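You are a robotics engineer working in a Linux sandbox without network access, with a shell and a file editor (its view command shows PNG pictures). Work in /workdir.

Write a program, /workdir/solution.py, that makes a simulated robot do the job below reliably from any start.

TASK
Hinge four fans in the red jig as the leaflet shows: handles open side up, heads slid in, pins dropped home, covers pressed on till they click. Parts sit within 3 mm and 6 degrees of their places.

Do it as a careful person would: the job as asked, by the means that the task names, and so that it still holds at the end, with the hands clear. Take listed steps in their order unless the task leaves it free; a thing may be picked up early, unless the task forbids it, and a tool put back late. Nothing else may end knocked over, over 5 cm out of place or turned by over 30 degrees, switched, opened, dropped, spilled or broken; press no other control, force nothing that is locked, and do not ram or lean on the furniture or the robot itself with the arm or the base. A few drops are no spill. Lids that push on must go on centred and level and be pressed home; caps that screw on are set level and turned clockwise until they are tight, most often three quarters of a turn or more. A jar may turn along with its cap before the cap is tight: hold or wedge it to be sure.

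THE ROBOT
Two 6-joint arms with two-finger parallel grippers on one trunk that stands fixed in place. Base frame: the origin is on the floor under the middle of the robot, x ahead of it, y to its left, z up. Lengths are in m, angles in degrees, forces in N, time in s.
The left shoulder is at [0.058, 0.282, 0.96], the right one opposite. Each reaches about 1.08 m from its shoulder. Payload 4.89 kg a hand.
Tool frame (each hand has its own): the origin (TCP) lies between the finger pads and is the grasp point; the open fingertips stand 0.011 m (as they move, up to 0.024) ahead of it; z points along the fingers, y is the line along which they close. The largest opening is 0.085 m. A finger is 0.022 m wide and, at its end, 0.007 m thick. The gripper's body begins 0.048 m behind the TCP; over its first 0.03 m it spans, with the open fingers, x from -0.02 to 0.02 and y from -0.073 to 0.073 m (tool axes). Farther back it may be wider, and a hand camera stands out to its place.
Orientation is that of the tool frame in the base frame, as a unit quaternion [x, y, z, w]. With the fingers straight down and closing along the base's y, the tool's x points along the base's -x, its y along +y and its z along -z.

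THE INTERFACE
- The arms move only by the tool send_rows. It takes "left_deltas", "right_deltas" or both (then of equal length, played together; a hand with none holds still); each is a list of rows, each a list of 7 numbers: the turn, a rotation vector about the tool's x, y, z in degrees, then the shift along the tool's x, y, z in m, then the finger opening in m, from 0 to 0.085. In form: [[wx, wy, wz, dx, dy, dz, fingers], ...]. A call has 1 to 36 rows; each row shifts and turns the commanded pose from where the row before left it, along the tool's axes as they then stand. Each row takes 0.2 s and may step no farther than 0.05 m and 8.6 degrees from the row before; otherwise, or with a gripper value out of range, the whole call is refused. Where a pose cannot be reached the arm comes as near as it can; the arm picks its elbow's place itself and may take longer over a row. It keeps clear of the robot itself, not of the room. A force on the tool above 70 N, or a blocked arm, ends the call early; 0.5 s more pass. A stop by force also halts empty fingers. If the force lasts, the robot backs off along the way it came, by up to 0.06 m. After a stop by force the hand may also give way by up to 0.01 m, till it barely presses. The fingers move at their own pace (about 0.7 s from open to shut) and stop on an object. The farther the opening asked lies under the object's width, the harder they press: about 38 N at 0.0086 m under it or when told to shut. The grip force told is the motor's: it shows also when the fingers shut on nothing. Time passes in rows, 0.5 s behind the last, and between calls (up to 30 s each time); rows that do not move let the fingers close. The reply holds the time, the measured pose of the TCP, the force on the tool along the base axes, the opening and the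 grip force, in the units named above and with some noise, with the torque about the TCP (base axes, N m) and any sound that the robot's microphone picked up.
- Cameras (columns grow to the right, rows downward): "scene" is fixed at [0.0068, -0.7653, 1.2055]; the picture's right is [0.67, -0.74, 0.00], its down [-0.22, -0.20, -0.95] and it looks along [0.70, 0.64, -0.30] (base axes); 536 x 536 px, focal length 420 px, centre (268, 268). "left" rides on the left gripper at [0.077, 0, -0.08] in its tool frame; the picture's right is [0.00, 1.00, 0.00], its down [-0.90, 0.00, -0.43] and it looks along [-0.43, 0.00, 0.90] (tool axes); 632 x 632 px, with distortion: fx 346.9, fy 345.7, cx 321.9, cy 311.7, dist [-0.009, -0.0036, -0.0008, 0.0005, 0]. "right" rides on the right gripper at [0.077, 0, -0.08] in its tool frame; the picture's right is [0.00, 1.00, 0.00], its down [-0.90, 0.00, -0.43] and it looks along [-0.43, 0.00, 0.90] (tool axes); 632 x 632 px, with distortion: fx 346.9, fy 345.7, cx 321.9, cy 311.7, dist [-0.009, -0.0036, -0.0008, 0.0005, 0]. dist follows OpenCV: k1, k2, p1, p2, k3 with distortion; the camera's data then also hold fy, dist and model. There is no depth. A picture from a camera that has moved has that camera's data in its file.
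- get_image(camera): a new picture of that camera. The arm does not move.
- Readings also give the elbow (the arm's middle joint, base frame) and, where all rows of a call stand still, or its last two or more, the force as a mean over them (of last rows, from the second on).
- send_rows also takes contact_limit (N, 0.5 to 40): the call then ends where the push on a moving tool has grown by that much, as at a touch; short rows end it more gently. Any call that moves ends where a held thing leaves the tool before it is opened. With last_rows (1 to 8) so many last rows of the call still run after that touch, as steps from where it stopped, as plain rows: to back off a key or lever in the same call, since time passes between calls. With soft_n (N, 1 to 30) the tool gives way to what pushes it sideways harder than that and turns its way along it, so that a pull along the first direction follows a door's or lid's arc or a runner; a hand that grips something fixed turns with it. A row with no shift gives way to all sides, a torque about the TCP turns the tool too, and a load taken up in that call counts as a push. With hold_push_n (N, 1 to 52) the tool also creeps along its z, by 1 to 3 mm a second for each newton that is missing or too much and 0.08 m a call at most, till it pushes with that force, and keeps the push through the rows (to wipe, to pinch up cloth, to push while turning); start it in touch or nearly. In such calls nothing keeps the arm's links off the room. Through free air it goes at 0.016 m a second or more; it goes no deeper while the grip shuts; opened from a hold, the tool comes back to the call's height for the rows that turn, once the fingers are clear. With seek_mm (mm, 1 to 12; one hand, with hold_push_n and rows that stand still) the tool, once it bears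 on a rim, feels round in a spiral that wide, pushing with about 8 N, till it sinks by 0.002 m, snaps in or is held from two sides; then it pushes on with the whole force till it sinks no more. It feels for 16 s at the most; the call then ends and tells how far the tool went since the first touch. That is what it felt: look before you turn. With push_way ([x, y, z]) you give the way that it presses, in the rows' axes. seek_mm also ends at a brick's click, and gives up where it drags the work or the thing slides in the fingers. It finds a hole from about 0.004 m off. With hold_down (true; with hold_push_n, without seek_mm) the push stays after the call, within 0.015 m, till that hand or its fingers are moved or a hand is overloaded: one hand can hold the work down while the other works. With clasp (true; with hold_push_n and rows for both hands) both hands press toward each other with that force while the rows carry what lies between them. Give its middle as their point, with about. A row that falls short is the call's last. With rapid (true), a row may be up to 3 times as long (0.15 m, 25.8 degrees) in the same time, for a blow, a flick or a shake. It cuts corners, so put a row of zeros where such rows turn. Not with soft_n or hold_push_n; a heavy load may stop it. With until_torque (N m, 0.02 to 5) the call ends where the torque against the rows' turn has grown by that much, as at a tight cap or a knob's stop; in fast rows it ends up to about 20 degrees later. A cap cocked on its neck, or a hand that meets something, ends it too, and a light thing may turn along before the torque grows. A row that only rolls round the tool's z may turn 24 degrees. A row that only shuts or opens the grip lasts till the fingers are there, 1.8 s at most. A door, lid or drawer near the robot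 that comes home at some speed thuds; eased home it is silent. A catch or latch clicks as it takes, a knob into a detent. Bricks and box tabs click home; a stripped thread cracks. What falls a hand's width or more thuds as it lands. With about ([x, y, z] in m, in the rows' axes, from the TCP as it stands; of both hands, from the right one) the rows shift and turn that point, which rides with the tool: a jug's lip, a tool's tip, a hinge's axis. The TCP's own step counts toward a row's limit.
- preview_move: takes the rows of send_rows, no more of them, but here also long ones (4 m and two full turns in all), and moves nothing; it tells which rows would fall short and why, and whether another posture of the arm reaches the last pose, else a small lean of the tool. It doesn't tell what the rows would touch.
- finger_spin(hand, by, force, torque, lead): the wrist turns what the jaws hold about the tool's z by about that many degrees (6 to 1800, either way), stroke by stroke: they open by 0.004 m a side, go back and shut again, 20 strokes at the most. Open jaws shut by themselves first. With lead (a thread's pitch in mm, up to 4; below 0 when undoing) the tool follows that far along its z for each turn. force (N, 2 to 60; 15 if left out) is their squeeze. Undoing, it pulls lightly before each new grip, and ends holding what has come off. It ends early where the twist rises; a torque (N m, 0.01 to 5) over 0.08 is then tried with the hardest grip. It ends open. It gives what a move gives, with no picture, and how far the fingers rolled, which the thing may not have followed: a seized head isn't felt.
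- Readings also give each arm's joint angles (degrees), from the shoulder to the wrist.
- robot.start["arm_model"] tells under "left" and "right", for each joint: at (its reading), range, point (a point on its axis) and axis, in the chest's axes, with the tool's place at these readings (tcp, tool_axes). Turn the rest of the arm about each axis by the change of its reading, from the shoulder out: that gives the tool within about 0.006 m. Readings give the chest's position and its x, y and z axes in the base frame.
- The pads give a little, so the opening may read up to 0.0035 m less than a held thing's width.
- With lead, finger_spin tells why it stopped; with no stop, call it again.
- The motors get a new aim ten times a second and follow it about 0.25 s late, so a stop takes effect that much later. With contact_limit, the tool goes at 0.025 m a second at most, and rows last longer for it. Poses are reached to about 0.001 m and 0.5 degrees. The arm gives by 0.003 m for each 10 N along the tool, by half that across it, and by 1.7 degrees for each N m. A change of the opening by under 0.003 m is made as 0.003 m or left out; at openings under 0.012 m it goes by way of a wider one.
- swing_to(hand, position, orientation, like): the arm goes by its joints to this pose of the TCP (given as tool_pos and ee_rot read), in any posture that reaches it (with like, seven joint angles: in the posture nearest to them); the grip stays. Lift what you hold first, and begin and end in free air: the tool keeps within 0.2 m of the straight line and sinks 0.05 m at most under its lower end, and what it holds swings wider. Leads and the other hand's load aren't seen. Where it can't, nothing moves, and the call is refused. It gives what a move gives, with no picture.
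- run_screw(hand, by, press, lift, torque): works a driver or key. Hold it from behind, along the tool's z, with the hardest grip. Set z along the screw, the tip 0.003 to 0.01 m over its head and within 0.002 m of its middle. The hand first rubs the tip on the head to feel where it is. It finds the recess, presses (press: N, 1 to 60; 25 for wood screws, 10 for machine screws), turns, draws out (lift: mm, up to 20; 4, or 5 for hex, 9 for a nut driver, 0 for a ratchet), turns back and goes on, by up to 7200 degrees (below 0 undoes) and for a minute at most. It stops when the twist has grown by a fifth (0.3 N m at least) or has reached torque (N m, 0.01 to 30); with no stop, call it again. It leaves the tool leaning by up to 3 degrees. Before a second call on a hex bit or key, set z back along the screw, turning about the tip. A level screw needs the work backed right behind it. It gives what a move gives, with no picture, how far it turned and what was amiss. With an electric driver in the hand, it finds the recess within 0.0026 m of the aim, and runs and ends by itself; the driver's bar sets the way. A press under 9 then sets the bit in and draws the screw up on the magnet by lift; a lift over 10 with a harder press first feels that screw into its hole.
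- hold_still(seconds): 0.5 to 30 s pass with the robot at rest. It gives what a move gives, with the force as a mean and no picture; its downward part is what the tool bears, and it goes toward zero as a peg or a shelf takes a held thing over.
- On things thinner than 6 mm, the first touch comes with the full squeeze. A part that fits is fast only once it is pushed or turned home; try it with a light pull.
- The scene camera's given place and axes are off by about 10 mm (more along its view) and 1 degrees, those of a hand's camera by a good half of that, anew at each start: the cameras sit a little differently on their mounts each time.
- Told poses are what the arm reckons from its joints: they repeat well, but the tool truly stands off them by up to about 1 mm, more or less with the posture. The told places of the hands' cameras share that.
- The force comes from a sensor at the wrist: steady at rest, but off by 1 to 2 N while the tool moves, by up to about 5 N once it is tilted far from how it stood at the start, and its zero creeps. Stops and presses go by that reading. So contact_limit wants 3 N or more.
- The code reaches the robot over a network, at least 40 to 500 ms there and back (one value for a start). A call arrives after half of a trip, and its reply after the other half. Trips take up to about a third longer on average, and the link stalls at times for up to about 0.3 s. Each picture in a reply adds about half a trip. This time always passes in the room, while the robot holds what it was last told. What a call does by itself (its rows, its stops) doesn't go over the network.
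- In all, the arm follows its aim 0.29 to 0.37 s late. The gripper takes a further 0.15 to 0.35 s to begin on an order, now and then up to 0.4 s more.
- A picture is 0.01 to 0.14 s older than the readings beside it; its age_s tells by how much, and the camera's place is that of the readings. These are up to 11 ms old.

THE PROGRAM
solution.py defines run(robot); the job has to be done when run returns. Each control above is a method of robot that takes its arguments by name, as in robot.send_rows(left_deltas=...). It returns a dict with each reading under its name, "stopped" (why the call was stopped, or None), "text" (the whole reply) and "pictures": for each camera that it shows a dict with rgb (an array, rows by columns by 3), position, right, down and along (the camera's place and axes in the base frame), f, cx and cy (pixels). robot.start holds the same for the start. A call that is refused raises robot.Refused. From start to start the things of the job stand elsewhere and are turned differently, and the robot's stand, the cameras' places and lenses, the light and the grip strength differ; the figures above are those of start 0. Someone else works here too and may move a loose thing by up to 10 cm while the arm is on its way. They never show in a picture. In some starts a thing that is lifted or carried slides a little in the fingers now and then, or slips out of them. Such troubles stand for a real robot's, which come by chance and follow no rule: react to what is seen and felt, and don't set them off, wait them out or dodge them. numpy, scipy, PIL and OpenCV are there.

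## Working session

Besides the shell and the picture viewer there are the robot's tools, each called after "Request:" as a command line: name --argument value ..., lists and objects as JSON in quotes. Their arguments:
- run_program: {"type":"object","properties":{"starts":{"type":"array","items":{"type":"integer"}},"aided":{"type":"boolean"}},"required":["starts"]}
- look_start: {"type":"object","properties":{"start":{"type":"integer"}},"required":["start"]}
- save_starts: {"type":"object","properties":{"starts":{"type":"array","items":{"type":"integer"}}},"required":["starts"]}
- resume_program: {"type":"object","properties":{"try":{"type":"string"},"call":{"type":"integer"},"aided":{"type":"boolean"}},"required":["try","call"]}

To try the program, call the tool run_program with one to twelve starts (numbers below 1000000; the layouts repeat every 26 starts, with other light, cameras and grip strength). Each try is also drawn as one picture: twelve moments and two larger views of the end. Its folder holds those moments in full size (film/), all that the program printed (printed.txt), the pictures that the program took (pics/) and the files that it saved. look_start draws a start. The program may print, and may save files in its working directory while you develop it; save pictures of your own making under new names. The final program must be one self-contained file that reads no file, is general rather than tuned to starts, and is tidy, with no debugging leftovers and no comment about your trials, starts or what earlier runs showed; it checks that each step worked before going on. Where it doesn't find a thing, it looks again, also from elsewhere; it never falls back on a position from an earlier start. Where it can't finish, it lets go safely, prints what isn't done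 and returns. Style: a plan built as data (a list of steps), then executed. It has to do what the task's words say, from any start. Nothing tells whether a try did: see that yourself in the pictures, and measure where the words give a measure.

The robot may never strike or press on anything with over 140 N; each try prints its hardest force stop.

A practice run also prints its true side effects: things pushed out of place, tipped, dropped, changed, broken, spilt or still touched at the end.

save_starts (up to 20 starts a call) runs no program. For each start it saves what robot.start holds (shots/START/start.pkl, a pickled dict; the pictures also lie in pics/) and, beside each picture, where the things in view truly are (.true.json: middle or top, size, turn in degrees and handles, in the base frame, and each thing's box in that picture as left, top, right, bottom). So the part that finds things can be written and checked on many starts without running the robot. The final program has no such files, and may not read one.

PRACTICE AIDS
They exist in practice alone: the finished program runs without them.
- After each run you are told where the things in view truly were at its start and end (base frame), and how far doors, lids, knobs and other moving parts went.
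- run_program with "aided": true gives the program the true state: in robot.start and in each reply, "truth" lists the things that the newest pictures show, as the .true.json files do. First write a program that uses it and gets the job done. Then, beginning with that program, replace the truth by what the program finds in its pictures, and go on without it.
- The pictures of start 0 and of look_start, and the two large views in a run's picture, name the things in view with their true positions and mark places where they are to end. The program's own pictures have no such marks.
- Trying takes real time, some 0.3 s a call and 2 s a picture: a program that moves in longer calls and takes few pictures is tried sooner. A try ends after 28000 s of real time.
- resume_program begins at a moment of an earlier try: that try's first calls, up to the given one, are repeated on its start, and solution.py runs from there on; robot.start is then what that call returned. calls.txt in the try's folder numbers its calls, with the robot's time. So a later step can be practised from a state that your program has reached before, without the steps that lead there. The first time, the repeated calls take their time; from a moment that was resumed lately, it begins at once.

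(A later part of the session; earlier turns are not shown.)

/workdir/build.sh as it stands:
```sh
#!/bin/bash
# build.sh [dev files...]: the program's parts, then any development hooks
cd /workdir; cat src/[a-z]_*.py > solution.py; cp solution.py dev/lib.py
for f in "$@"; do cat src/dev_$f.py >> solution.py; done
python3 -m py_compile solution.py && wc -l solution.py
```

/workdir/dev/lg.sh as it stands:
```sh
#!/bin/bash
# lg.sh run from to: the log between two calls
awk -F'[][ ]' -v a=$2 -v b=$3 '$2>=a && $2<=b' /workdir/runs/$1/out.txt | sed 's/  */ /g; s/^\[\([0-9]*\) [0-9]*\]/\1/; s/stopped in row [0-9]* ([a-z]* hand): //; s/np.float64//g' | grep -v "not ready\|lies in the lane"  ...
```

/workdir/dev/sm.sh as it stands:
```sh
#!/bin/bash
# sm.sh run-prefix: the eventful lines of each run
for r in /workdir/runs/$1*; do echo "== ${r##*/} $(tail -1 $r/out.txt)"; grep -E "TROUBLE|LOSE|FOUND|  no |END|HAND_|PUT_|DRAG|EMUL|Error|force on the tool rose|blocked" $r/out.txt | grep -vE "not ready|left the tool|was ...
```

```bash
cd /workdir; ./build.sh; W=170 N=70 dev/sm.sh 038_start69; ls runs/038_start69 | head -30
```

```text
2130 solution.py
== 038_start69 [1132 3097] RESULT 26 of 32
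61 DROP handle
63 PUT_DOWN
77 FOUND handle v27-31 [-100. -106. 15.] [-98.7 -40.3 23.4 68.8 -16.9 58.2]
86 END ('meeting', (17.1)) [ -8.6 229.4 152. 42.3 -27. -24. ]
86 HAND_OVER
114 DROP handle
130 FOUND handle v41-45 [ -0. 131. 15.] [ -0.5 190.9 16.6 -0.2 -17.3 -90.7]
141 FOUND handle v46-50 [ -0. 197. 15.] [ -0.1 191.2 17. 0.3 -17.2 -90.7]
228 DROP head
242 FOUND head v73-77 [ 121. -197. 15.] [ 137.8 -218.1 32.4 -0.7 -0.1 3.1]
265 DROP head
279 FOUND head v84-88 [ 81. -277. 15.] [ 73.6 -297.4 32.5 -0.8 17.8 15.6]
304 DROP pin
321 FOUND pin v95-99 [ 45. 136. 15.] [ 72.1 183.4 9.4 0. -87.2 -165.5]
331 FOUND pin v100-104 [ 57. 179. 15.] [ 71.9 183.3 9.6 0. -87.1 -166. ]
395 DROP pin
410 FOUND pin v117-121 [ 0. -0. 15.] [ 46.6 134.6 54.1 -0.1 0.2 -0. ]
420 FOUND pin v122-126 [ 47. 135. 15.] [ 46.6 134.6 54.1 -0.1 0.2 -0. ]
420 DRAG plan ('left', ([ 54.6, 139.1, 79.8, 0. , 0. , 0. ]), ([-67., -43., 0.]), True, (-23.5)) 3.9
427 LOSE pin None [-20.9 91.6 54.1 -0.1 0.2 -0. ] had to be moved into the open (0.76, 227)
427 TROUBLE the pin had to be moved into the open
440 FOUND pin v127-131 [-21. 92. 15.] [ 46.6 134.6 54.1 -0.1 0.2 -0. ]
450 FOUND pin v132-136 [ 47. 135. 15.] [ 46.6 134.6 54.1 -0.1 0.2 -0. ]
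450 DRAG plan ('left', ([ 54.6, 139.1, 79.8, 0. , 0. , 0. ]), ([-67., -43., 0.]), True, (-15.5)) 3.9
457 LOSE pin None [-20.9 91.6 54.1 -0.1 0.2 -0. ] had to be moved into the open (0.62, 522)
457 TROUBLE the pin had to be moved into the open
470 FOUND pin v137-141 [-21. 92. 15.] [ 46.6 134.6 54.1 -0.1 0.2 -0. ]
480 FOUND pin v142-146 [ 47. 135. 15.] [ 46.6 134.6 54.1 -0.1 0.2 -0. ]
480 DRAG plan ('left', ([ 54.6, 139.1, 79.8, 0. , 0. , 0. ]), ([-67., -43., 0.]), True, (-23.5)) 4.3
486 LOSE pin None [-20.9 91.6 54.1 -0.1 0.2 -0. ] had to be moved into the open (0.63, 541)
486 TROUBLE the pin had to be moved into the open
499 FOUND pin v147-151 [-21. 92. 15.] [ 46.6 134.6 54.1 -0.1 0.2 -0. ]
509 FOUND pin v152-156 [ 47. 135. 15.] [ 46.6 134.6 54.1 -0.1 0.2 -0. ]
509 DRAG plan ('left', ([ 54.6, 139.1, 79.8, 0. , 0. , 0. ]), ([-67., -43., 0.]), True, (-15.5)) 4.2
515 LOSE pin None [-20.9 91.6 54.1 -0.1 0.2 -0. ] had to be moved into the open (0.62, 540)
515 TROUBLE the pin had to be moved into the open
527 FOUND pin v157-161 [-21. 92. 15.] [ 46.6 134.6 54.1 -0.1 0.2 -0. ]
537 FOUND pin v162-166 [ 47. 135. 15.] [ 46.6 134.6 54.1 -0.1 0.2 -0. ]
537 DRAG plan ('left', ([ 54.6, 139.1, 79.8, 0. , 0. , 0. ]), ([-67., -43., 0.]), True, (-23.5)) 3.8
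542 LOSE pin None [-20.9 91.6 54.1 -0.1 0.2 -0. ] had to be moved into the open (0.61, 528)
542 TROUBLE the pin had to be moved into the open
554 FOUND pin v167-171 [-21. 92. 15.] [ 46.6 134.6 54.1 -0.1 0.2 -0. ]
564 FOUND pin v172-176 [ 47. 135. 15.] [ 46.6 134.6 54.1 -0.1 0.2 -0. ]
564 DRAG plan ('left', ([ 54.6, 139.1, 79.8, 0. , 0. , 0. ]), ([-67., -43., 0.]), True, (-15.5)) 3.8
570 LOSE pin None [-20.9 91.6 54.1 -0.1 0.2 -0. ] had to be moved into the open (0.63, 537)
570 TROUBLE the pin had to be moved into the open
583 FOUND pin v177-181 [-21. 92. 15.] [ 46.6 134.6 54.1 -0.1 0.2 -0. ]
593 FOUND pin v182-186 [ 47. 135. 15.] [ 46.6 134.6 54.1 -0.1 0.2 -0. ]
612 TROUBLE no loose pin is within reach
620 DROP cover
638 FOUND cover v193-197 [ -1. 230. 15.] [-16.7 233.9 16.1 -5.6 7.2 -63.2]
668 LOSE cover -45.0 [ -1.6 -44.6 56.1 -0.3 1.4 -0.3] does not go home (0.97, 29)
681 FOUND cover v202-206 [ -2. -45. 15.] [-29.1 -45.2 57.2 -4.6 0.1 0.2]
697 LOSE cover -45.0 [-29.1 -45.2 57.2 -4.6 0.1 0.2] does not go home (0.79, 258)
707 FOUND cover v207-211 [-29. -45. 15.] [ 0.3 -45.2 57.3 2. 0.1 0.1]
719 LOSE cover -45.0 [ 0.3 -45.2 57.3 2. 0.1 0.1] does not go home (0.77, 259)
729 FOUND cover v212-216 [ 0. -45. 15.] [ 0.1 -44.9 57.1 2.3 -0.1 -0.1]
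741 LOSE cover -45.0 [ 0.1 -44.9 57.1 2.3 -0.1 -0.1] does not go home (0.77, 258)
751 FOUND cover v217-221 [ 0. -45. 15.] [ -0.6 -44.5 57.1 0.3 -0.1 -0. ]
763 LOSE cover -45.0 [ -0.6 -44.5 57.1 0.3 -0.1 -0. ] does not go home (0.8, 255)
773 FOUND cover v222-226 [ -1. -44. 15.] [ 0. -44.4 57.2 0. -0.2 -0. ]
785 LOSE cover -45.0 [ 0. -44.4 57.2 0. -0.2 -0. ] does not go home (0.79, 253)
795 FOUND cover v227-231 [ 0. -44. 15.] [ 0. -44.7 57. 3.3 -0.1 0. ]
807 LOSE cover -45.0 [ 0. -44.7 57. 3.3 -0.1 0. ] does not go home (0.8, 261)
817 FOUND cover v232-236 [ 0. -45. 15.] [ 0. -44.5 57.3 0.1 -0.1 0.1]
829 LOSE cover -45.0 [ 0. -44.5 57.3 0.1 -0.1 0.1] does not go home (0.8, 259)
839 FOUND cover v237-241 [ 0. -44. 15.] [ 0. -44.4 57.1 0.3 -0.1 -0. ]
851 LOSE cover -45.0 [ 0. -44.4 57.1 0.3 -0.1 -0. ] does not go home (0.79, 255)
861 FOUND cover v242-246 [ 0. -44. 15.] [ 0.2 -44.7 57.2 2.5 -0.1 0.1]
873 LOSE cover -45.0 [ 0.2 -44.7 57.2 2.5 -0.1 0.1] does not go home (0.78, 252)
calls.txt
film
film.png
out.txt
pics
printed.txt
solution.py
views.pkl
```

```bash
cd /workdir; cat src/dev_common.py src/dev_drop.py; cat dev/dragtest.py; cat dev/off.py
```

```text
import pickle, builtins, time, traceback, functools
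np.set_printoptions(precision=2, suppress=True, linewidth=200)
_log = open('out.txt', 'w'); _calls = [0]; _views = []; _fits = []; _searches = []
_t = [0]
def say(*a): builtins.print(f'[{_calls[0]} {_t[0]:.0f}]', *a, file=_log, flush=True)
_look = Arm.look
def _logged(self):
    v = _look(self); _calls[0] += 1; v.n = len(_views); v.meta = dict(told=v.told, arm=self.name, gap=self.width, focal=v.focal, centre=v.centre, lens=v.lens, mount=self.mount, mount_error=self.mount_error, call=_calls[0], origin=self.origin)
    _views.append(v.meta); return v
Arm.look = _logged
_read = Arm.read
def _read2(self, reply):
    _read(self, reply)
    if reply is not self.robot.start: _calls[0] += 1
    _t[0] = reply['t']
    h = [l for l in reply['text'].splitlines() if l.startswith('heard')]
    if reply['stopped'] or h: say('   ', self.name, 'STOP' if reply['stopped'] else '', (reply['stopped'] or '').replace('the force on the tool changed by as much as was asked; the commanded pose now lies on the row\'s line, as far along as the tool got','touch').replace('; the commanded pose is now the measured one',''), *h, 'at', self.pose[:3,3], 'F', self.force, 'w', round(self.width,1))
Arm.read = _read2
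_fit = fit
def _name(shape): return next((k.name for k in KINDS if k.shape is shape), 'jig')
def fit(shape, pose, views, *a, **k):
    f = _fit(shape, pose, views, *a, **k)
    if len(views) == 1 and hasattr(views[0], 'n'): _fits.append((views[0].n, _name(shape), f.pose, f.score, f.count))
    return f
def _wrap(cls, name, show):
    old = getattr(cls, name)
    @functools.wraps(old)
    def new(*a, **k):
        pre = show(a, None, None)
        r = old(*a, **k)
        show(a, r, pre if pre is not None else True)
        return r
    setattr(cls, name, new)
def _eul(p): return np.r_[p[:3,3], Rotation.from_matrix(p[:3,:3]).as_euler('xyz', degrees=True)].round(1)
def _s_see(a, r, pre):
    if pre is None: return a[1].pose
    f = _last[0]
    if len(a) == 3: say(f'  see {a[1].name} v{a[2].n}', _eul(a[1].pose), 'd', twist(inverse(pre) @ a[1].pose), 'sc', round(f.score, 2), f.count)
_last = [None]
def _hook_fitted(k):
    old = k.refitted
    def new(*a, **kw): _last[0] = old(*a, **kw); return _last[0]
    return new
_hooks = {k: _hook_fitted(k) for k in KINDS}
for _k in KINDS: _k.refitted = _hooks[_k]
def _s_lose(a, r, pre):
    if pre is None: say('  LOSE', a[1].name, a[1].lane, _eul(a[1].pose), a[2], _last[0] and (round(float(_last[0].score), 2), int(_last[0].count)))
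_find = find_stray
def find_stray(part, views, target, known, fixed, rng):
    r = _find(part, views, target, known, fixed, rng)
    _searches.append(dict(kind=part.name, pose=part.pose, target=target, first=views[0].n, last=views[-1].n + 1, found=r, parts=[(p.name, p.pose, p.lane) for p in known], fixed=[(b.low, b.high, b.pose, b.radius) for b in fixed]))
    say('  FOUND' if r is not None else '  no', part.name, f'v{views[0].n}-{views[-1].n}', target.round(), '' if r is None else _eul(part.plainest(r)))
    return r
def _s_load(a, r, pre):
    if pre is None: return a[1].hold.pose
    say(f'  load {a[1].load.name} v{a[2].n} d', twist(pre @ inverse(a[1].hold.pose)), 'sc', [round(float(f[3]), 2) for f in _fits[-2:]], 'w', round(a[1].width, 1))
def _s_grip(a, r, pre):
    t = a[1]
    if pre is None: say(f' grip {t.part.name} {t.arm.name} cost {t.cost:.1f} at', _eul(t.part.pose), 'start', round(t.start.dislike, 1), t.start.play, 'hold', t.part.holds.index(t.hold), round(t.hold.dislike, 1), 'lean', round(leaning(t.start.pose @ t.hold.pose)))
def _s_ease(a, r, pre):
    if pre is not None: say('  ease left', round(r, 2), twist(inverse(a[2]) @ a[1].load.pose)[:3], 'F', a[1].force)
def _s_press(a, r, pre):
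    if pre is not None: say('  press', a[2], 'N: height over seat', np.round(r[1], 2))
def _s_end(a, r, pre):
    if pre is not None and (r is None or r.sort): say('  END', r and (['seat', 'spot', 'meeting'][r.sort], round(r.cost, 1)), r and _eul(r.pose))
def _s_survey(a, r, pre):
    if pre is not None: say('survey', a[1].name, [tuple(np.round(_eul(p.pose)[[0,1,2,5]]).astype(int).tolist()) for p in a[0].loose(a[1])])
def _s_search(a, r, pre):
    if pre is None: say('SEARCH', a[1].name, _eul(a[1].pose), 'from v', len(_views))
def _s_named(name):
    def show(a, r, pre):
        if pre is None: say(' ', name.upper())
    return show
for _c, _n, _f in ((Job,'see',_s_see),(Job,'measure_load',_s_load),(Job,'grip',_s_grip),(Job,'ease',_s_ease),(Job,'press',_s_press),(Ways,'best_end',_s_end),(Job,'survey',_s_survey),(Job,'search',_s_search),(Job,'lose',_s_lose)): _wrap(_c, _n, _f)
for _n in ('put_down', 'hand_over'):
    if hasattr(Job, _n): _wrap(Job, _n, _s_named(_n))
_bd = best_drag
def best_drag(*a):
    t = time.process_time(); r = _bd(*a); say('  DRAG plan', r and (r.arm.name, _eul(r.tool @ DOWN), r.way.round(), r.on_top, round(r.cost, 1)), round(time.process_time() - t, 1)); return r
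def _step(name):
    f = getattr(Job, name)
    @functools.wraps(f)
    def g(job, *a):
        say('STEP', name, *[getattr(x, 'name', x) for x in a]); _jobs[:] = [job]
        try: return f(job, *a)
        except Trouble as e: say('TROUBLE', e); raise
    setattr(Job, name, g)
_jobs = []
for _n in {s[0].__name__ for s in PLAN}: _step(_n)
PLAN, LOOKING, MOUNTING = ([(getattr(Job, s[0].__name__),) + tuple(s[1:]) for s in p] for p in (PLAN, LOOKING, MOUNTING))
_run = run
def run(robot):
    try: _run(robot)
    except Exception: say(traceback.format_exc()); raise
    finally:
        for a in _jobs[0].arms: say(a.name, 'jig', twist(inverse(a.origin)), 'mount', twist(a.mount_error))
        say('RESULT', sum(s in _jobs[0].done for s in PLAN), 'of', len(PLAN))
        pickle.dump(dict(views=_views, fits=_fits, searches=_searches), open('views.pkl', 'wb'))


class _Dropper:
    def __init__(self, arm, robot, rng, todo): self.arm, self.robot, self.rng, self.todo = arm, robot, rng, todo
    def __getattr__(self, name): return getattr(self.robot, name)
    def send_rows(self, **k):
        arm, key = self.arm, self.arm.name + '_deltas'
        rows = k[key]
        if arm.load is not None and 'contact_limit' not in k and arm.has_grip() and rows[0][6] * 1000 < arm.hold.width - 4:
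            if arm.load not in self.todo:
                total = dict(handle=36, head=24, pin=20, cover=36)[arm.load.name]
                self.todo[arm.load] = int(self.rng.integers(1, total)) if self.rng.random() < _DROPS[arm.load.name] else 1e9
            moving = [i for i, r in enumerate(rows) if np.abs(r[3:6]).max() > 0.004]
            left = self.todo[arm.load]
            if left < len(moving):
                self.todo[arm.load] = 1e9
                i = max(moving[left] - 1, 0); gap = rows[0][6]
                rows = (rows + [[0.0] * 6 + [gap]] * 4)[:min(i + 4, 36)]
                rows = rows[:i] + [r[:6] + [float(arm.width + 3.5) / 1000] for r in rows[i:]]
                self.robot.send_rows(**{key: rows}); _calls[0] += 1
                reply = self.robot.send_rows(**{key: [[0.0] * 6 + [gap]] * 3})
                say('EMULATED DROP', arm.load.name)
                return dict(reply, stopped='the held thing left the tool')
            self.todo[arm.load] -= len(moving)
        return self.robot.send_rows(**k)
_init = Job.__init__
def _init2(self, robot):
    _init(self, robot)
    rng, todo = np.random.default_rng(int(np.asarray(robot.start['pictures']['scene']['rgb']).astype(np.int64).sum()) + _SALT), {}
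    for arm in self.arms: arm.robot = _Dropper(arm, robot, rng, todo)
Job.__init__ = _init2
from searches import *
import time
def eul(p): return np.r_[p[:3,3], Rotation.from_matrix(p[:3,:3]).as_euler('xyz', degrees=True)].round().astype(int)
def arms_of(s):
    n=int(s['run'].split('start')[1]); arms=[Arm(Rob(n),k) for k in ('right','left')]
    for a in arms:
        a.reckon_from(a.origin); a.reckon_from(inverse(s['views'][0].origin))
    return tuple(arms)
if __name__=='__main__':
  for run,first in (('031_start26',76),('031_start26',111),('031_start27',99),('031_start27',104),('031_start28',88),('031_start28',94),('031_start28',101)):
    s=[s for s in searches(run,'pin') if s['first']==first][0]; p=s['part']; p.pose=p.plainest(s['found']); arms=arms_of(s)
    obs=s['fixed']+[b for k in s['known'] for b in k.boxes()]
    for d in (0,1):
        p.drags=d; t=time.time(); r=best_drag(arms,p,obs)
        print(run,eul(p.pose),d,r and (r.arm.name,eul(r.tool@DOWN),r.way.round(),r.on_top,round(r.cost,1)),round(time.time()-t,1))
import sys,pickle,glob,json; sys.path.insert(0,'/workdir/dev')
from lib import *
np.set_printoptions(precision=2,suppress=True,linewidth=200)
class Rob:
    def __init__(s,n=0): s.start=pickle.load(open(f'/workdir/shots/{n%26}/start.pkl','rb'))
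class Cam: pass
def load(run):
    run=glob.glob(f'/workdir/runs/{run}')[0]; d=pickle.load(open(f'{run}/views.pkl','rb')); V=[]
    files=[f for f in sorted(glob.glob(f'{run}/pics/*.png'),key=lambda f:int(f.split('/')[-1].split('_')[0])) if '/000_' not in f]
    files=files[-len(d['views']):] if len(files)>=len(d['views']) else files
    for n,(e,f) in enumerate(zip(d['views'],files)):
        v=View.__new__(View); a=Cam(); a.name,a.mount,a.mount_error=e['arm'],e['mount'],e['mount_error']
        v.__dict__.update(told=e['told'],arm=a,gap=e['gap'],rgb=cv2.imread(f)[:,:,::-1].copy(),focal=e['focal'],centre=e['centre'],lens=e['lens'],layers={},tag=f"c{e['call']}",n=n,file=f,origin=e['origin']); v.tool=v.told@inverse(a.mount); v.fingers=[b.moved(v.tool,0.5) for b in finger_boxes(v.gap)]
        v.fits=[f[1:4] for f in d["fits"] if f[0]==n]; V.append(v)
    return V
SH={k.name:k.shape for k in KINDS}; SH['jig']=JIG
def best(v): return [(SH[k],max([f for f in v.fits if f[0]==k],key=lambda f:f[2])[1]) for k in dict.fromkeys(f[0] for f in v.fits)]
def truth(s):
    th={}
    for f in glob.glob(f'/workdir/shots/{s%26}/pics/*.true.json'):
        for t in json.load(open(f))['things']: th[(t['name'],tuple(t['centre']))]=t
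    return {k:[(np.array(t['centre'])*1000,t['yaw']) for kk,t in sorted(th.items()) if kk[0]==n] for k,n in dict(handle='open fan handle',head='loose fan head',pin='hinge pin',cover='grey handle cover').items()}
def draw(v,items=(),s=1,crop=None,label=''):
    im=cv2.resize(v.rgb[:,:,::-1],None,fx=s,fy=s,interpolation=cv2.INTER_CUBIC); c=None
    for shape,pose in items:
        P,px,n,sd=v.edges(shape,pose)
        if not len(P): continue
        off,ct,_=v.nearest_edges(shape.layer,px,n,sd,1.5); c=px.mean(0) if c is None else c
        for q,o,k in zip(px,off,ct): cv2.circle(im,tuple(np.round(((q+.5)*s-.5)*16).astype(int)),14,(0,255,0) if abs(o)<.7 and k>4 else (0,0,255),-1,shift=4)
    if crop:
        if not np.isscalar(crop): c=v.project(np.array(crop[0],float)); crop=crop[1]
        c=np.clip(c if c is not None else (316,316),crop/2,632-crop/2); x,y=(c-crop/2).astype(int)*s; im=im[y:y+crop*s,x:x+crop*s]
    im=im[::-1,::-1].copy(); cv2.putText(im,f'{v.n} {v.tag} {label}',(5,15),0,0.5,(0,255,255),1); return im
def mosaic(ims,n,size=None,out='/workdir/dev/o.png'):
    if size: ims=[cv2.resize(i,(size,size*i.shape[0]//i.shape[1]),interpolation=cv2.INTER_AREA) for i in ims]
    ims=list(ims)
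    while len(ims)%n: ims.append(ims[0]*0)
    cv2.imwrite(out,np.vstack([np.hstack(ims[i:i+n]) for i in range(0,len(ims),n)]))
def ray(v,uv):
    K=np.array([[v.focal[0],0,v.centre[0]],[0,v.focal[1],v.centre[1]],[0,0,1]]); q=cv2.undistortPoints(np.array(uv,float).reshape(1,1,2),K,v.lens).ravel(); return unit(v.pose[:3,:3]@np.r_[q,1])
def tri(obs):
    A=np.zeros((3,3)); b=np.zeros(3)
    for v,uv in obs: r=ray(v,631-np.array(uv,float)); M=np.eye(3)-np.outer(r,r); A+=M; b+=M@v.pose[:3,3]
    return np.linalg.solve(A,b)
def boxes(v,bs,im=None,s=1):
    im=cv2.resize(v.rgb[:,:,::-1],None,fx=s,fy=s,interpolation=cv2.INTER_CUBIC)
    for b in bs:
        c=b.corners
        if ((c-v.pose[:3,3])@v.pose[:3,2]).min()<20: continue
        q=((v.project(c)+.5)*s-.5).round().astype(int)
        for i in range(8):
            for k in(1,2,4):
                if not i&k: cv2.line(im,tuple(q[i]),tuple(q[i|k]),(0,255,0),1,cv2.LINE_AA)
    return im[::-1,::-1].copy()
```

```bash
cd /workdir; W=170 N=80 dev/lg.sh 038_start69 330 425; cat src/f_find.py
```

```text
331 FOUND pin v100-104 [ 57. 179. 15.] [ 71.9 183.3 9.6 0. -87.1 -166. ]
331 grip pin left cost 14.7 at [ 71.9 183.3 9.6 0. -87.1 -166. ] start 2.0 4.0 hold 47 0.0 lean 32
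337 see pin v105 [ 71.9 183.3 9.6 0. -87.1 -166. ] d [-0. 0. 0. -0. 0. 0.] sc 0.89 513
342 load pin v106 d [-0. 0. 0. -0. -0. -0.] sc [0.76, 0.7] w 6.7
344 load pin v107 d [-0. -0.04 0.73 0.58 -0. -0.01] sc [0.79, 0.79] w 6.7
344 see handle v107 [ 3. 134.1 14.6 -0.1 0.2 -3.3] d [ 3.61 -1.3 -0.46 0. 0.15 -3.09] sc 0.9 29
345 ease left -0.2 [ 0. 0.23 -0.32] F [-0.5 1. 0.3]
346 left STOP touch at [ 39.11 150.86 88.49] F [-0.7 0.7 1.4] w 6.7
346 ease left 12.04 [ 0.14 0.52 12.03] F [-0.7 0.7 1.4]
350 load pin v108 d [ 0. -0.04 0.09 0.03 -0. 0.01] sc [0.69, 0.69] w 6.7
350 see handle v108 [ 2.9 133.8 14.8 -0.1 0.2 -2.7] d [-0.08 -0.31 0.17 -0.01 0.04 0.57] sc 0.97 29
351 ease left -0.14 [ 0.24 -0.38 -0.29] F [-0.3 0.8 0. ]
352 left STOP touch at [ 39.31 151.36 88.69] F [0. 0.3 0.8] w 6.7
352 ease left 12.17 [ 0.35 -0.13 12.17] F [0. 0.3 0.8]
356 load pin v109 d [ 0. 0.04 -0.01 -0.24 -0. -0.01] sc [0.86, 0.87] w 6.7
356 see handle v109 [ 3.1 133.7 15. -0.1 0.2 -2.9] d [ 0.26 -0.09 0.24 -0.01 -0.04 -0.12] sc 0.86 28
357 ease left -0.09 [ 0.11 -0.16 -0.14] F [-0.2 0.4 0.4]
358 ease left -0.26 [ 0.61 0.41 -0.26] F [-0.8 1. 0.2]
361 STEP press_home pin 135.0
363 left STOP touch at [ 53.71 131.47 79.79] F [-0.2 -0.5 0.8] w 0.0
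365 press 8 N: height over seat 0.13
366 see handle v110 [ 0.4 134.8 14.9 -0.1 0.2 -0.3] d [-2.73 0.96 -0.11 0.05 -0.03 2.53] sc 0.83 87
366 STEP mount pin 45.0
366 grip pin right cost 1.5 at [-109. 29.8 36.2 -0.7 -0.5 0. ] start 0.0 10.0 hold 4 0.0 lean 8
370 see pin v111 [-109.1 29.7 36.2 -0.5 -0.6 0. ] d [-0.14 -0.16 -0.08 0.18 -0.08 -0. ] sc 0.73 125
375 load pin v112 d [-0. -0.23 -0.06 0.57 -0. -0. ] sc [0.9, 0.9] w 6.7
377 load pin v113 d [0. 0.45 0.13 1.46 0. 0. ] sc [0.6, 0.71] w 6.7
377 see handle v113 [-0.5 45. 15. -0.1 0.1 -0.2] d [ 0.23 -0.16 -0.14 -0. -0.03 0.05] sc 0.98 86
378 ease left 0.16 [-0.12 -0.08 0.15] F [ 0.3 -0.1 0.2]
379 ease left -0.33 [-0.12 0.11 -0.33] F [-0.4 -0.1 0.5]
382 STEP press_home pin 45.0
384 right STOP touch at [45.62 44.6 78.56] F [ 0.4 -0.6 1.4] w 0.0
386 press 8 N: height over seat -0.02
387 see handle v114 [-0.6 44.7 14.8 -0.1 0.1 -0.4] d [-0.13 -0.29 -0.22 0. -0.01 -0.2 ] sc 0.97 105
387 STEP mount pin -45.0
387 grip pin right cost 1.8 at [-103.1 -8.4 36.1 -3.3 -1. 0. ] start 0.0 10.0 hold 4 0.0 lean 8
389 see pin v115 [-103.1 -8.5 36.1 -4.6 -1.1 0. ] d [-0.02 -0.03 -0.08 -1.34 -0.07 0. ] sc 0.62 125
394 load pin v116 d [-0.01 -0.3 -0.37 1.62 0. -0.02] sc [0.77, 0.71] w 6.7
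395 EMULATED DROP pin
396 right STOP the held thing left the tool at [ 2.74 0.17 75.67] F [-0.4 0.1 0.4] w 0.0
396 TROUBLE the right arm was held up: the held thing left the tool
397 LOSE pin None [ 0.5 -0.2 64.4 -0.1 0.1 -0.3] was let go (0.62, 125)
400 STEP mount pin -45.0
400 SEARCH pin [ 0.5 -0.2 64.4 -0.1 0.1 -0.3] from v 117
410 FOUND pin v117-121 [ 0. -0. 15.] [ 46.6 134.6 54.1 -0.1 0.2 -0. ]
420 FOUND pin v122-126 [ 47. 135. 15.] [ 46.6 134.6 54.1 -0.1 0.2 -0. ]
420 DRAG plan ('left', array([ 54.6, 139.1, 79.8, 0. , 0. , 0. ]), array([-67., -43., 0.]), True, (-23.5)) 3.9
425 left STOP touch at [ 54.42 139.67 78.5 ] F [-0.7 -1. 0.9] w 0.0
# ---------------------------------------------------------------------------- finding things

def spot_jig(views):
    """Where the red plate roughly lies, or None."""
    sheet = Sheet((800, -100, 12), 500, 700, 5.0)
    votes = sum((2 * red - 1) * seen for red, seen in (sheet.laid(view, 'redness') for view in views))
    x, y = np.meshgrid(span(250, sheet.cell), span(250, sheet.cell))
    half = (PLATE.high - PLATE.low) / 2
    edge = np.maximum(np.abs(x) - half[0], np.abs(y) - half[1])
    pattern = np.select([edge < 0, edge < 25], [1, -1]).astype(np.float32)
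    tries = [(cv2.minMaxLoc(cv2.filter2D(np.sign(votes), -1, rotated(pattern, yaw))), yaw) for yaw in span(40, 2)]
    (_, best, _, (column, row)), yaw = max(tries, key=lambda t: t[0][1])
    if best < 0.5 * np.abs(pattern).sum():
        return None
    return shift(*sheet.points[row, column, :2]) @ turn(Z, yaw) @ shift(-PLATE.low[0] - half[0])


def fit_jig_roughly(view):
    """The jig in one picture, where it may be a finger's width off the origin."""
    pose = hunt(JIG, ORIGIN, [view], grid(span(18, 3), span(18, 3), span(16, 8), yaw=span(3, 1.5)), 3.0)
    pose = hunt(JIG, pose, [view], grid(span(4, 2), span(3, 1.5), span(6, 3), span(1, 1), span(1, 1), span(1, 0.5)))
    return fit(JIG, pose, [view], (20, 20, 20, 2, 2, 4), (5, 4, 3, 2, 1.5, 1.5))


def jig_and_mount(sights):
    """The jig's pose, and the error in how the camera sits on the hand, that agree best with the jig's fits."""
    seen = [(view.told, inverse(view.pose) @ found.pose) for view, found in sights]

    def misfit(x):
        jig = apply(frame(x[:3], x[3:6]), PLATE.corners)
        gaps = [apply(told @ frame(x[6:9], x[9:]) @ pose, PLATE.corners) - jig for told, pose in seen]
        return np.r_[np.ravel(gaps), 0.05 * x[6:], jig[0, 2]]

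    return frames(least_squares(misfit, np.zeros(12), loss='soft_l1', f_scale=0.5).x.reshape(2, 6))


def calibrate(arm, views):
    """Find how the camera truly sits on the hand, as that which makes the jig stand still in all pictures.

    The clearest pictures give a first answer, from which the jig is fitted anew in all of them.
    """
    fits = [fit_jig_roughly(view) for view in views]
    for least_count, least_score in ((3, 0.77), (5, 0.7)):
        sights = [(view, found) for view, found in zip(views, fits) if found.score > least_score]
        if len(sights) < least_count:
            return False
        pose, arm.mount_error = jig_and_mount(sights)
        fits = [fit(JIG, pose, [view], (20, 20, 20, 2, 2, 4), (4, 3, 2, 1.5, 1.5)) for view in views]
    jig = fit(JIG, pose, views, (5, 5, 5, 1, 1, 1), (2, 1.5, 1.5))
    if jig.score > 0.7:
        arm.reckon_from(jig.pose)
    return jig.score > 0.7


def likely_places(kind, views, area, count):
    """Poses, the best first, at which the pictures show something like the kind's marks."""
    x, y, half_x, half_y = area
    cell = 1.0 if kind.size < 30 else 1.5
    sheet = Sheet((x, y, kind.height + kind.face[2]), half_x + kind.size, half_y + kind.size, cell)
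    layers = [sheet.laid(view, 'grey') for view in views]
    picture = sum(np.sqrt(grey) * seen for grey, seen in layers) / np.maximum(sum(seen for _, seen in layers), 1)
    picture = picture.astype(np.float32)
    axis = cell * span(round(kind.size / cell), 1)
    pattern = kind.marks(*np.meshgrid(axis, axis)).astype(np.float32)
    best, best_turn = np.zeros_like(picture), np.zeros_like(picture)
    for yaw in kind.turns:
        turned = rotated(pattern, yaw)
        weights = np.abs(turned) / np.abs(turned).sum()
        mean, square = cv2.filter2D(picture, -1, weights), cv2.filter2D(picture ** 2, -1, weights)
        signed = turned / np.abs(turned).sum() - weights * turned.sum() / np.abs(turned).sum()
        likeness = cv2.filter2D(picture, -1, signed) / np.sqrt(np.maximum(square - mean ** 2, 0) + 1.0)
        best_turn[likeness > best] = yaw
        best = np.maximum(best, likeness)
    best[(np.abs(sheet.points[..., :2] - (x, y)) > (half_x, half_y)).any(-1)] = 0
    places = []
    while len(places) < count and best.max() > 0.3:
        row, column = np.unravel_index(best.argmax(), best.shape)
        face = shift(*sheet.points[row, column]) @ turn(Z, best_turn[row, column])
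        places.append(face @ shift(*-np.array(kind.face)))
        cv2.circle(best, (int(column), int(row)), int(14 / cell), 0, -1)
    return places


def find_parts(kind, views, area):
    """The parts of a kind that the pictures show laid out in the area, the surest first."""
    fits = [kind.fitted(pose, views) for pose in likely_places(kind, views, area, 14)]
    parts = []
    for found in sorted(fits, key=lambda found: -found.score):
        part = kind(found.pose)
        is_new = all(np.linalg.norm(part.centre - other.centre) > 0.9 * kind.holds[0].width for other in parts)
        if found.score > kind.good and is_new and PLATE.distance(part.centre * (1, 1, 0)) > 5:
            parts.append(part)
    return parts


def find_in_hand(part, view, gap, lean):
    """The fit of a part between the pads. Mostly it has only slid and pitched a little, unless taken with a lean."""
    closing = view.tool[:3, 1]
    ahead = unit(np.cross(closing, Z))
    pads = view.tool @ shift(z=fingertip(gap) - 8)
    pads[:3, :3] = np.column_stack([ahead, closing, np.cross(ahead, closing)])
    (aside, pitch), depth = part.creep, part.holds[0].width + 8
    square, askew = (aside, 0.5, 4, 1.5, pitch, 1), (aside, 2, 4, 5, pitch, 1)
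    slack, near = square, grid(span(aside, aside), z=np.arange(-depth, 4, 1.5), pitch=span(3 * pitch, 0.6 * pitch))
    if abs(lean) > 3:
        slack, near = askew, grid(span(3, 3), span(4, 1), span(6, 2), span(abs(lean), abs(lean) / 10), span(4, 4))

    def fitted(moves, slack):
        pivot = inverse(part.pose) @ pads
        guess = hunt(part.shape, part.pose, [view], pivot @ moves @ inverse(pivot))
        return fit(part.shape, guess, [view], slack, (5, 3, 2, 1.5, 1.5), pivot=inverse(guess) @ pads)

    same, slid = fitted(grid(), slack), fitted(near, slack)
    found = slid if slid.score * slid.count > 1.12 * same.score * same.count else same
    if found.score > 0.88 or part.shiny:
        return found
    far = fitted(grid(span(36, 3), z=np.arange(-depth - 8, 12, 2), pitch=span(48, 4)), askew)
    return far if far.score > max(0.88, found.score + 0.1) and far.merit > found.merit else found


class Cloud:
    """A block of space whose cells tell how much they look like a kind of part, over all pictures that show them."""

    def __init__(self, kind, views, target, masks, solids):
        self.kind, cell = kind, kind.cell
        axes = target[0] + span(64 * cell, cell), target[1] + span(64 * cell, cell), np.arange(-2, 54) * cell
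        self.points = np.stack(np.meshgrid(*axes, indexing='ij'), -1)
        total, count = 0.1, 0.5
        for view in views:
            free, pixels = view.free_of(masks), view.project(self.points.reshape(len(self.points), -1, 3))
            total, count = total + sample(view.layer(kind.cue) * free, pixels), count + sample(free, pixels)
        self.values = (total / count).reshape(self.points.shape[:3])
        for box in solids:
            block = tuple(map(slice, self.index(box.corners.min(0)), self.index(box.corners.max(0)) + 1))
            inside = box.distance(self.points[block].reshape(-1, 3)) < -1
            self.values[block][inside.reshape(self.values[block].shape)] = 0
        self.values[[0, -1]] = self.values[:, [0, -1]] = self.values[..., -1] = 0.2
        self.skin, self.halo = (np.vstack([box.moved(shift(*-np.array(kind.middle)), out * cell).lattice(step * cell)
                                           for box in kind.shape.solids]) for out, step in ((-0.3, 5.5), (2.6, 8)))
        self.halo = self.halo[room_round((self.halo + kind.middle)[:, None], 0.0, kind.shape.solids) > cell]

    def index(self, points):
        cells = ((points - self.points[0, 0, 0]) / self.kind.cell + 0.5).astype(int)
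        return np.clip(cells, 0, np.array(self.values.shape) - 1)

    def worth(self, poses, weight):
        """For each pose of the part's middle: how much it looks like the part on its skin, less that just outside."""
        skin, halo = (self.values[tuple(self.index(apply(poses, points)).T)].mean(0)
                      for points in (self.skin, self.halo))
        return skin - weight * halo

    def likely_poses(self, rng, count=8, seeds=40000):
        """Random poses, most of them near the ways in which the part rests, each bettered by trial."""
        kind = self.kind
        chances = np.maximum(self.values - uniform_filter(self.values, 31), 1e-3).astype(float).ravel() ** 4
        tilts = rng.normal(size=(seeds, 3)) * (1, 1, 0) * rng.choice([0, 10, 40], (seeds, 1))
        rests = rng.choice(grid(yaw=range(360)), seeds) @ rng.choice(kind.rests, seeds)
        poses = frames(np.c_[0 * tilts, tilts]) @ rests
        poses[:, :3, 3] = rng.choice(self.points.reshape(-1, 3), seeds, p=chances / chances.sum())
        poses = poses[np.argsort(-self.worth(poses, 0.6))[:300]]
        for size in np.geomspace(6, 1, 150):
            steps = rng.normal(0, size, (len(poses), 6)) * rng.random((len(poses), 6)) ** 2
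            tried = poses @ frames(steps * np.repeat([0.6 * kind.cell, 4], 3))
            better = self.worth(tried, 0.25) > self.worth(poses, 0.25)
            poses[better] = tried[better]
        chosen = []
        for pose in poses[np.argsort(-self.worth(poses, 0.6))]:
            gaps = (apart(pose, other) for other in chosen)
            if len(chosen) < count and all(way > 5 * kind.cell or 25 < angle < 155 for way, angle in gaps):
                chosen.append(pose)
        return [pose @ shift(*-np.array(kind.middle)) for pose in chosen]


def settled(kind, pose, solids):
    """The pose close by in which the part rests on what is under it."""
    middle = apply(pose, kind.middle)
    solids = [box for box in solids if box.distance(middle) < 50]

    def moved(x):
        return about(middle, frame(x[:3], x[3:])) @ pose

    def misfit(x):
        room = room_round(apply(moved(x), kind.hull)[:, None], 0.0, solids)
        return np.r_[8 * np.minimum(room, 0), (x + (0, 0, 12, 0, 0, 0)) * (1, 1, 0.25, 0.05, 0.05, 1)]

    return moved(least_squares(misfit, np.zeros(6), diff_step=0.01).x)


def find_stray(part, views, target, known, fixed, rng):
    """The pose of a part of this kind that lies anyhow near the target and is none of those known, or None."""
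    kind = type(part)
    boxes = [box for other in known for box in other.boxes()]
    screens = [box.moved(ORIGIN, out) for some, out in ((boxes, 0.5), (fixed, -0.6))
               for box in some if box.distance(target) < 200]
    others = [other.centre for other in known if isinstance(other, kind)]
    seats = [other.pose @ kind.seat for other in known if isinstance(other, Handle) and other.lane is not None]

    def is_new(pose):
        return all(np.linalg.norm(apply(pose, kind.middle) - centre) > 3 for centre in others)

    def is_above_ground(pose):
        points = apply(pose, kind.hull)
        return (points[:, 2] - PLATE.high[2] * (PLATE.distance(points * (1, 1, 0) + Z) < -0.5)).min() > -4

    def is_good(found):
        is_dull = kind is Pin and found.pose[2, 2] > 0.9
        return found.count > 70 and found.score > kind.good - 0.1 * is_dull and is_above_ground(found.pose)

    def ranked(poses):
        fits = [fit(kind.outline, pose, views, (8, 8, 8, 15, 15, 15), (6, 4, 3, 2, 1.5, 1.5), screens,
                    levelled(pose, kind.middle)) for pose in poses]
        fits = [found for found in fits if is_new(found.pose) and kind.is_genuine(found.pose, views, seats)]
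        return sorted(fits, key=lambda found: -found.merit)

    if kind is Pin:
        for seat in filter(is_new, seats):
            if sum(Pin.shows_flush(view, seat) for view in views) > 0.7 * len(views):
                return seat
    masks = [box.moved(ORIGIN, 1.5) for box in boxes + BOLTS + SURROUNDINGS[1:]]
    guesses = Cloud(kind, views, target, masks, boxes + fixed).likely_poses(rng) + [part.pose]
    guesses += [hunt(kind.outline, seat @ perch, views, moves, 1.0) for seat in seats for perch, moves in kind.perches]
    fits = ranked([found.pose @ twin for found in ranked(guesses)[:4] for twin in about(kind.middle, kind.twins)])
    best = next(filter(is_good, fits), None)
    if best is None or kind is not Pin:
        return best and best.pose
    # The glint makes a lying pin seem higher than it is, and the dull shank tells little of a standing one's lean.
    if best.pose[2, 2] < 0.9:
        return settled(kind, Pin.head_first(best.pose, views), boxes + fixed)
    upright = fit(kind.outline, shift(*best.pose[:3, 3]), views, (3, 3, 3, 0.1, 0.1, 0.1), (2, 1.5), screens)
    return upright.pose if upright.merit > best.merit - 25 else best.pose
```

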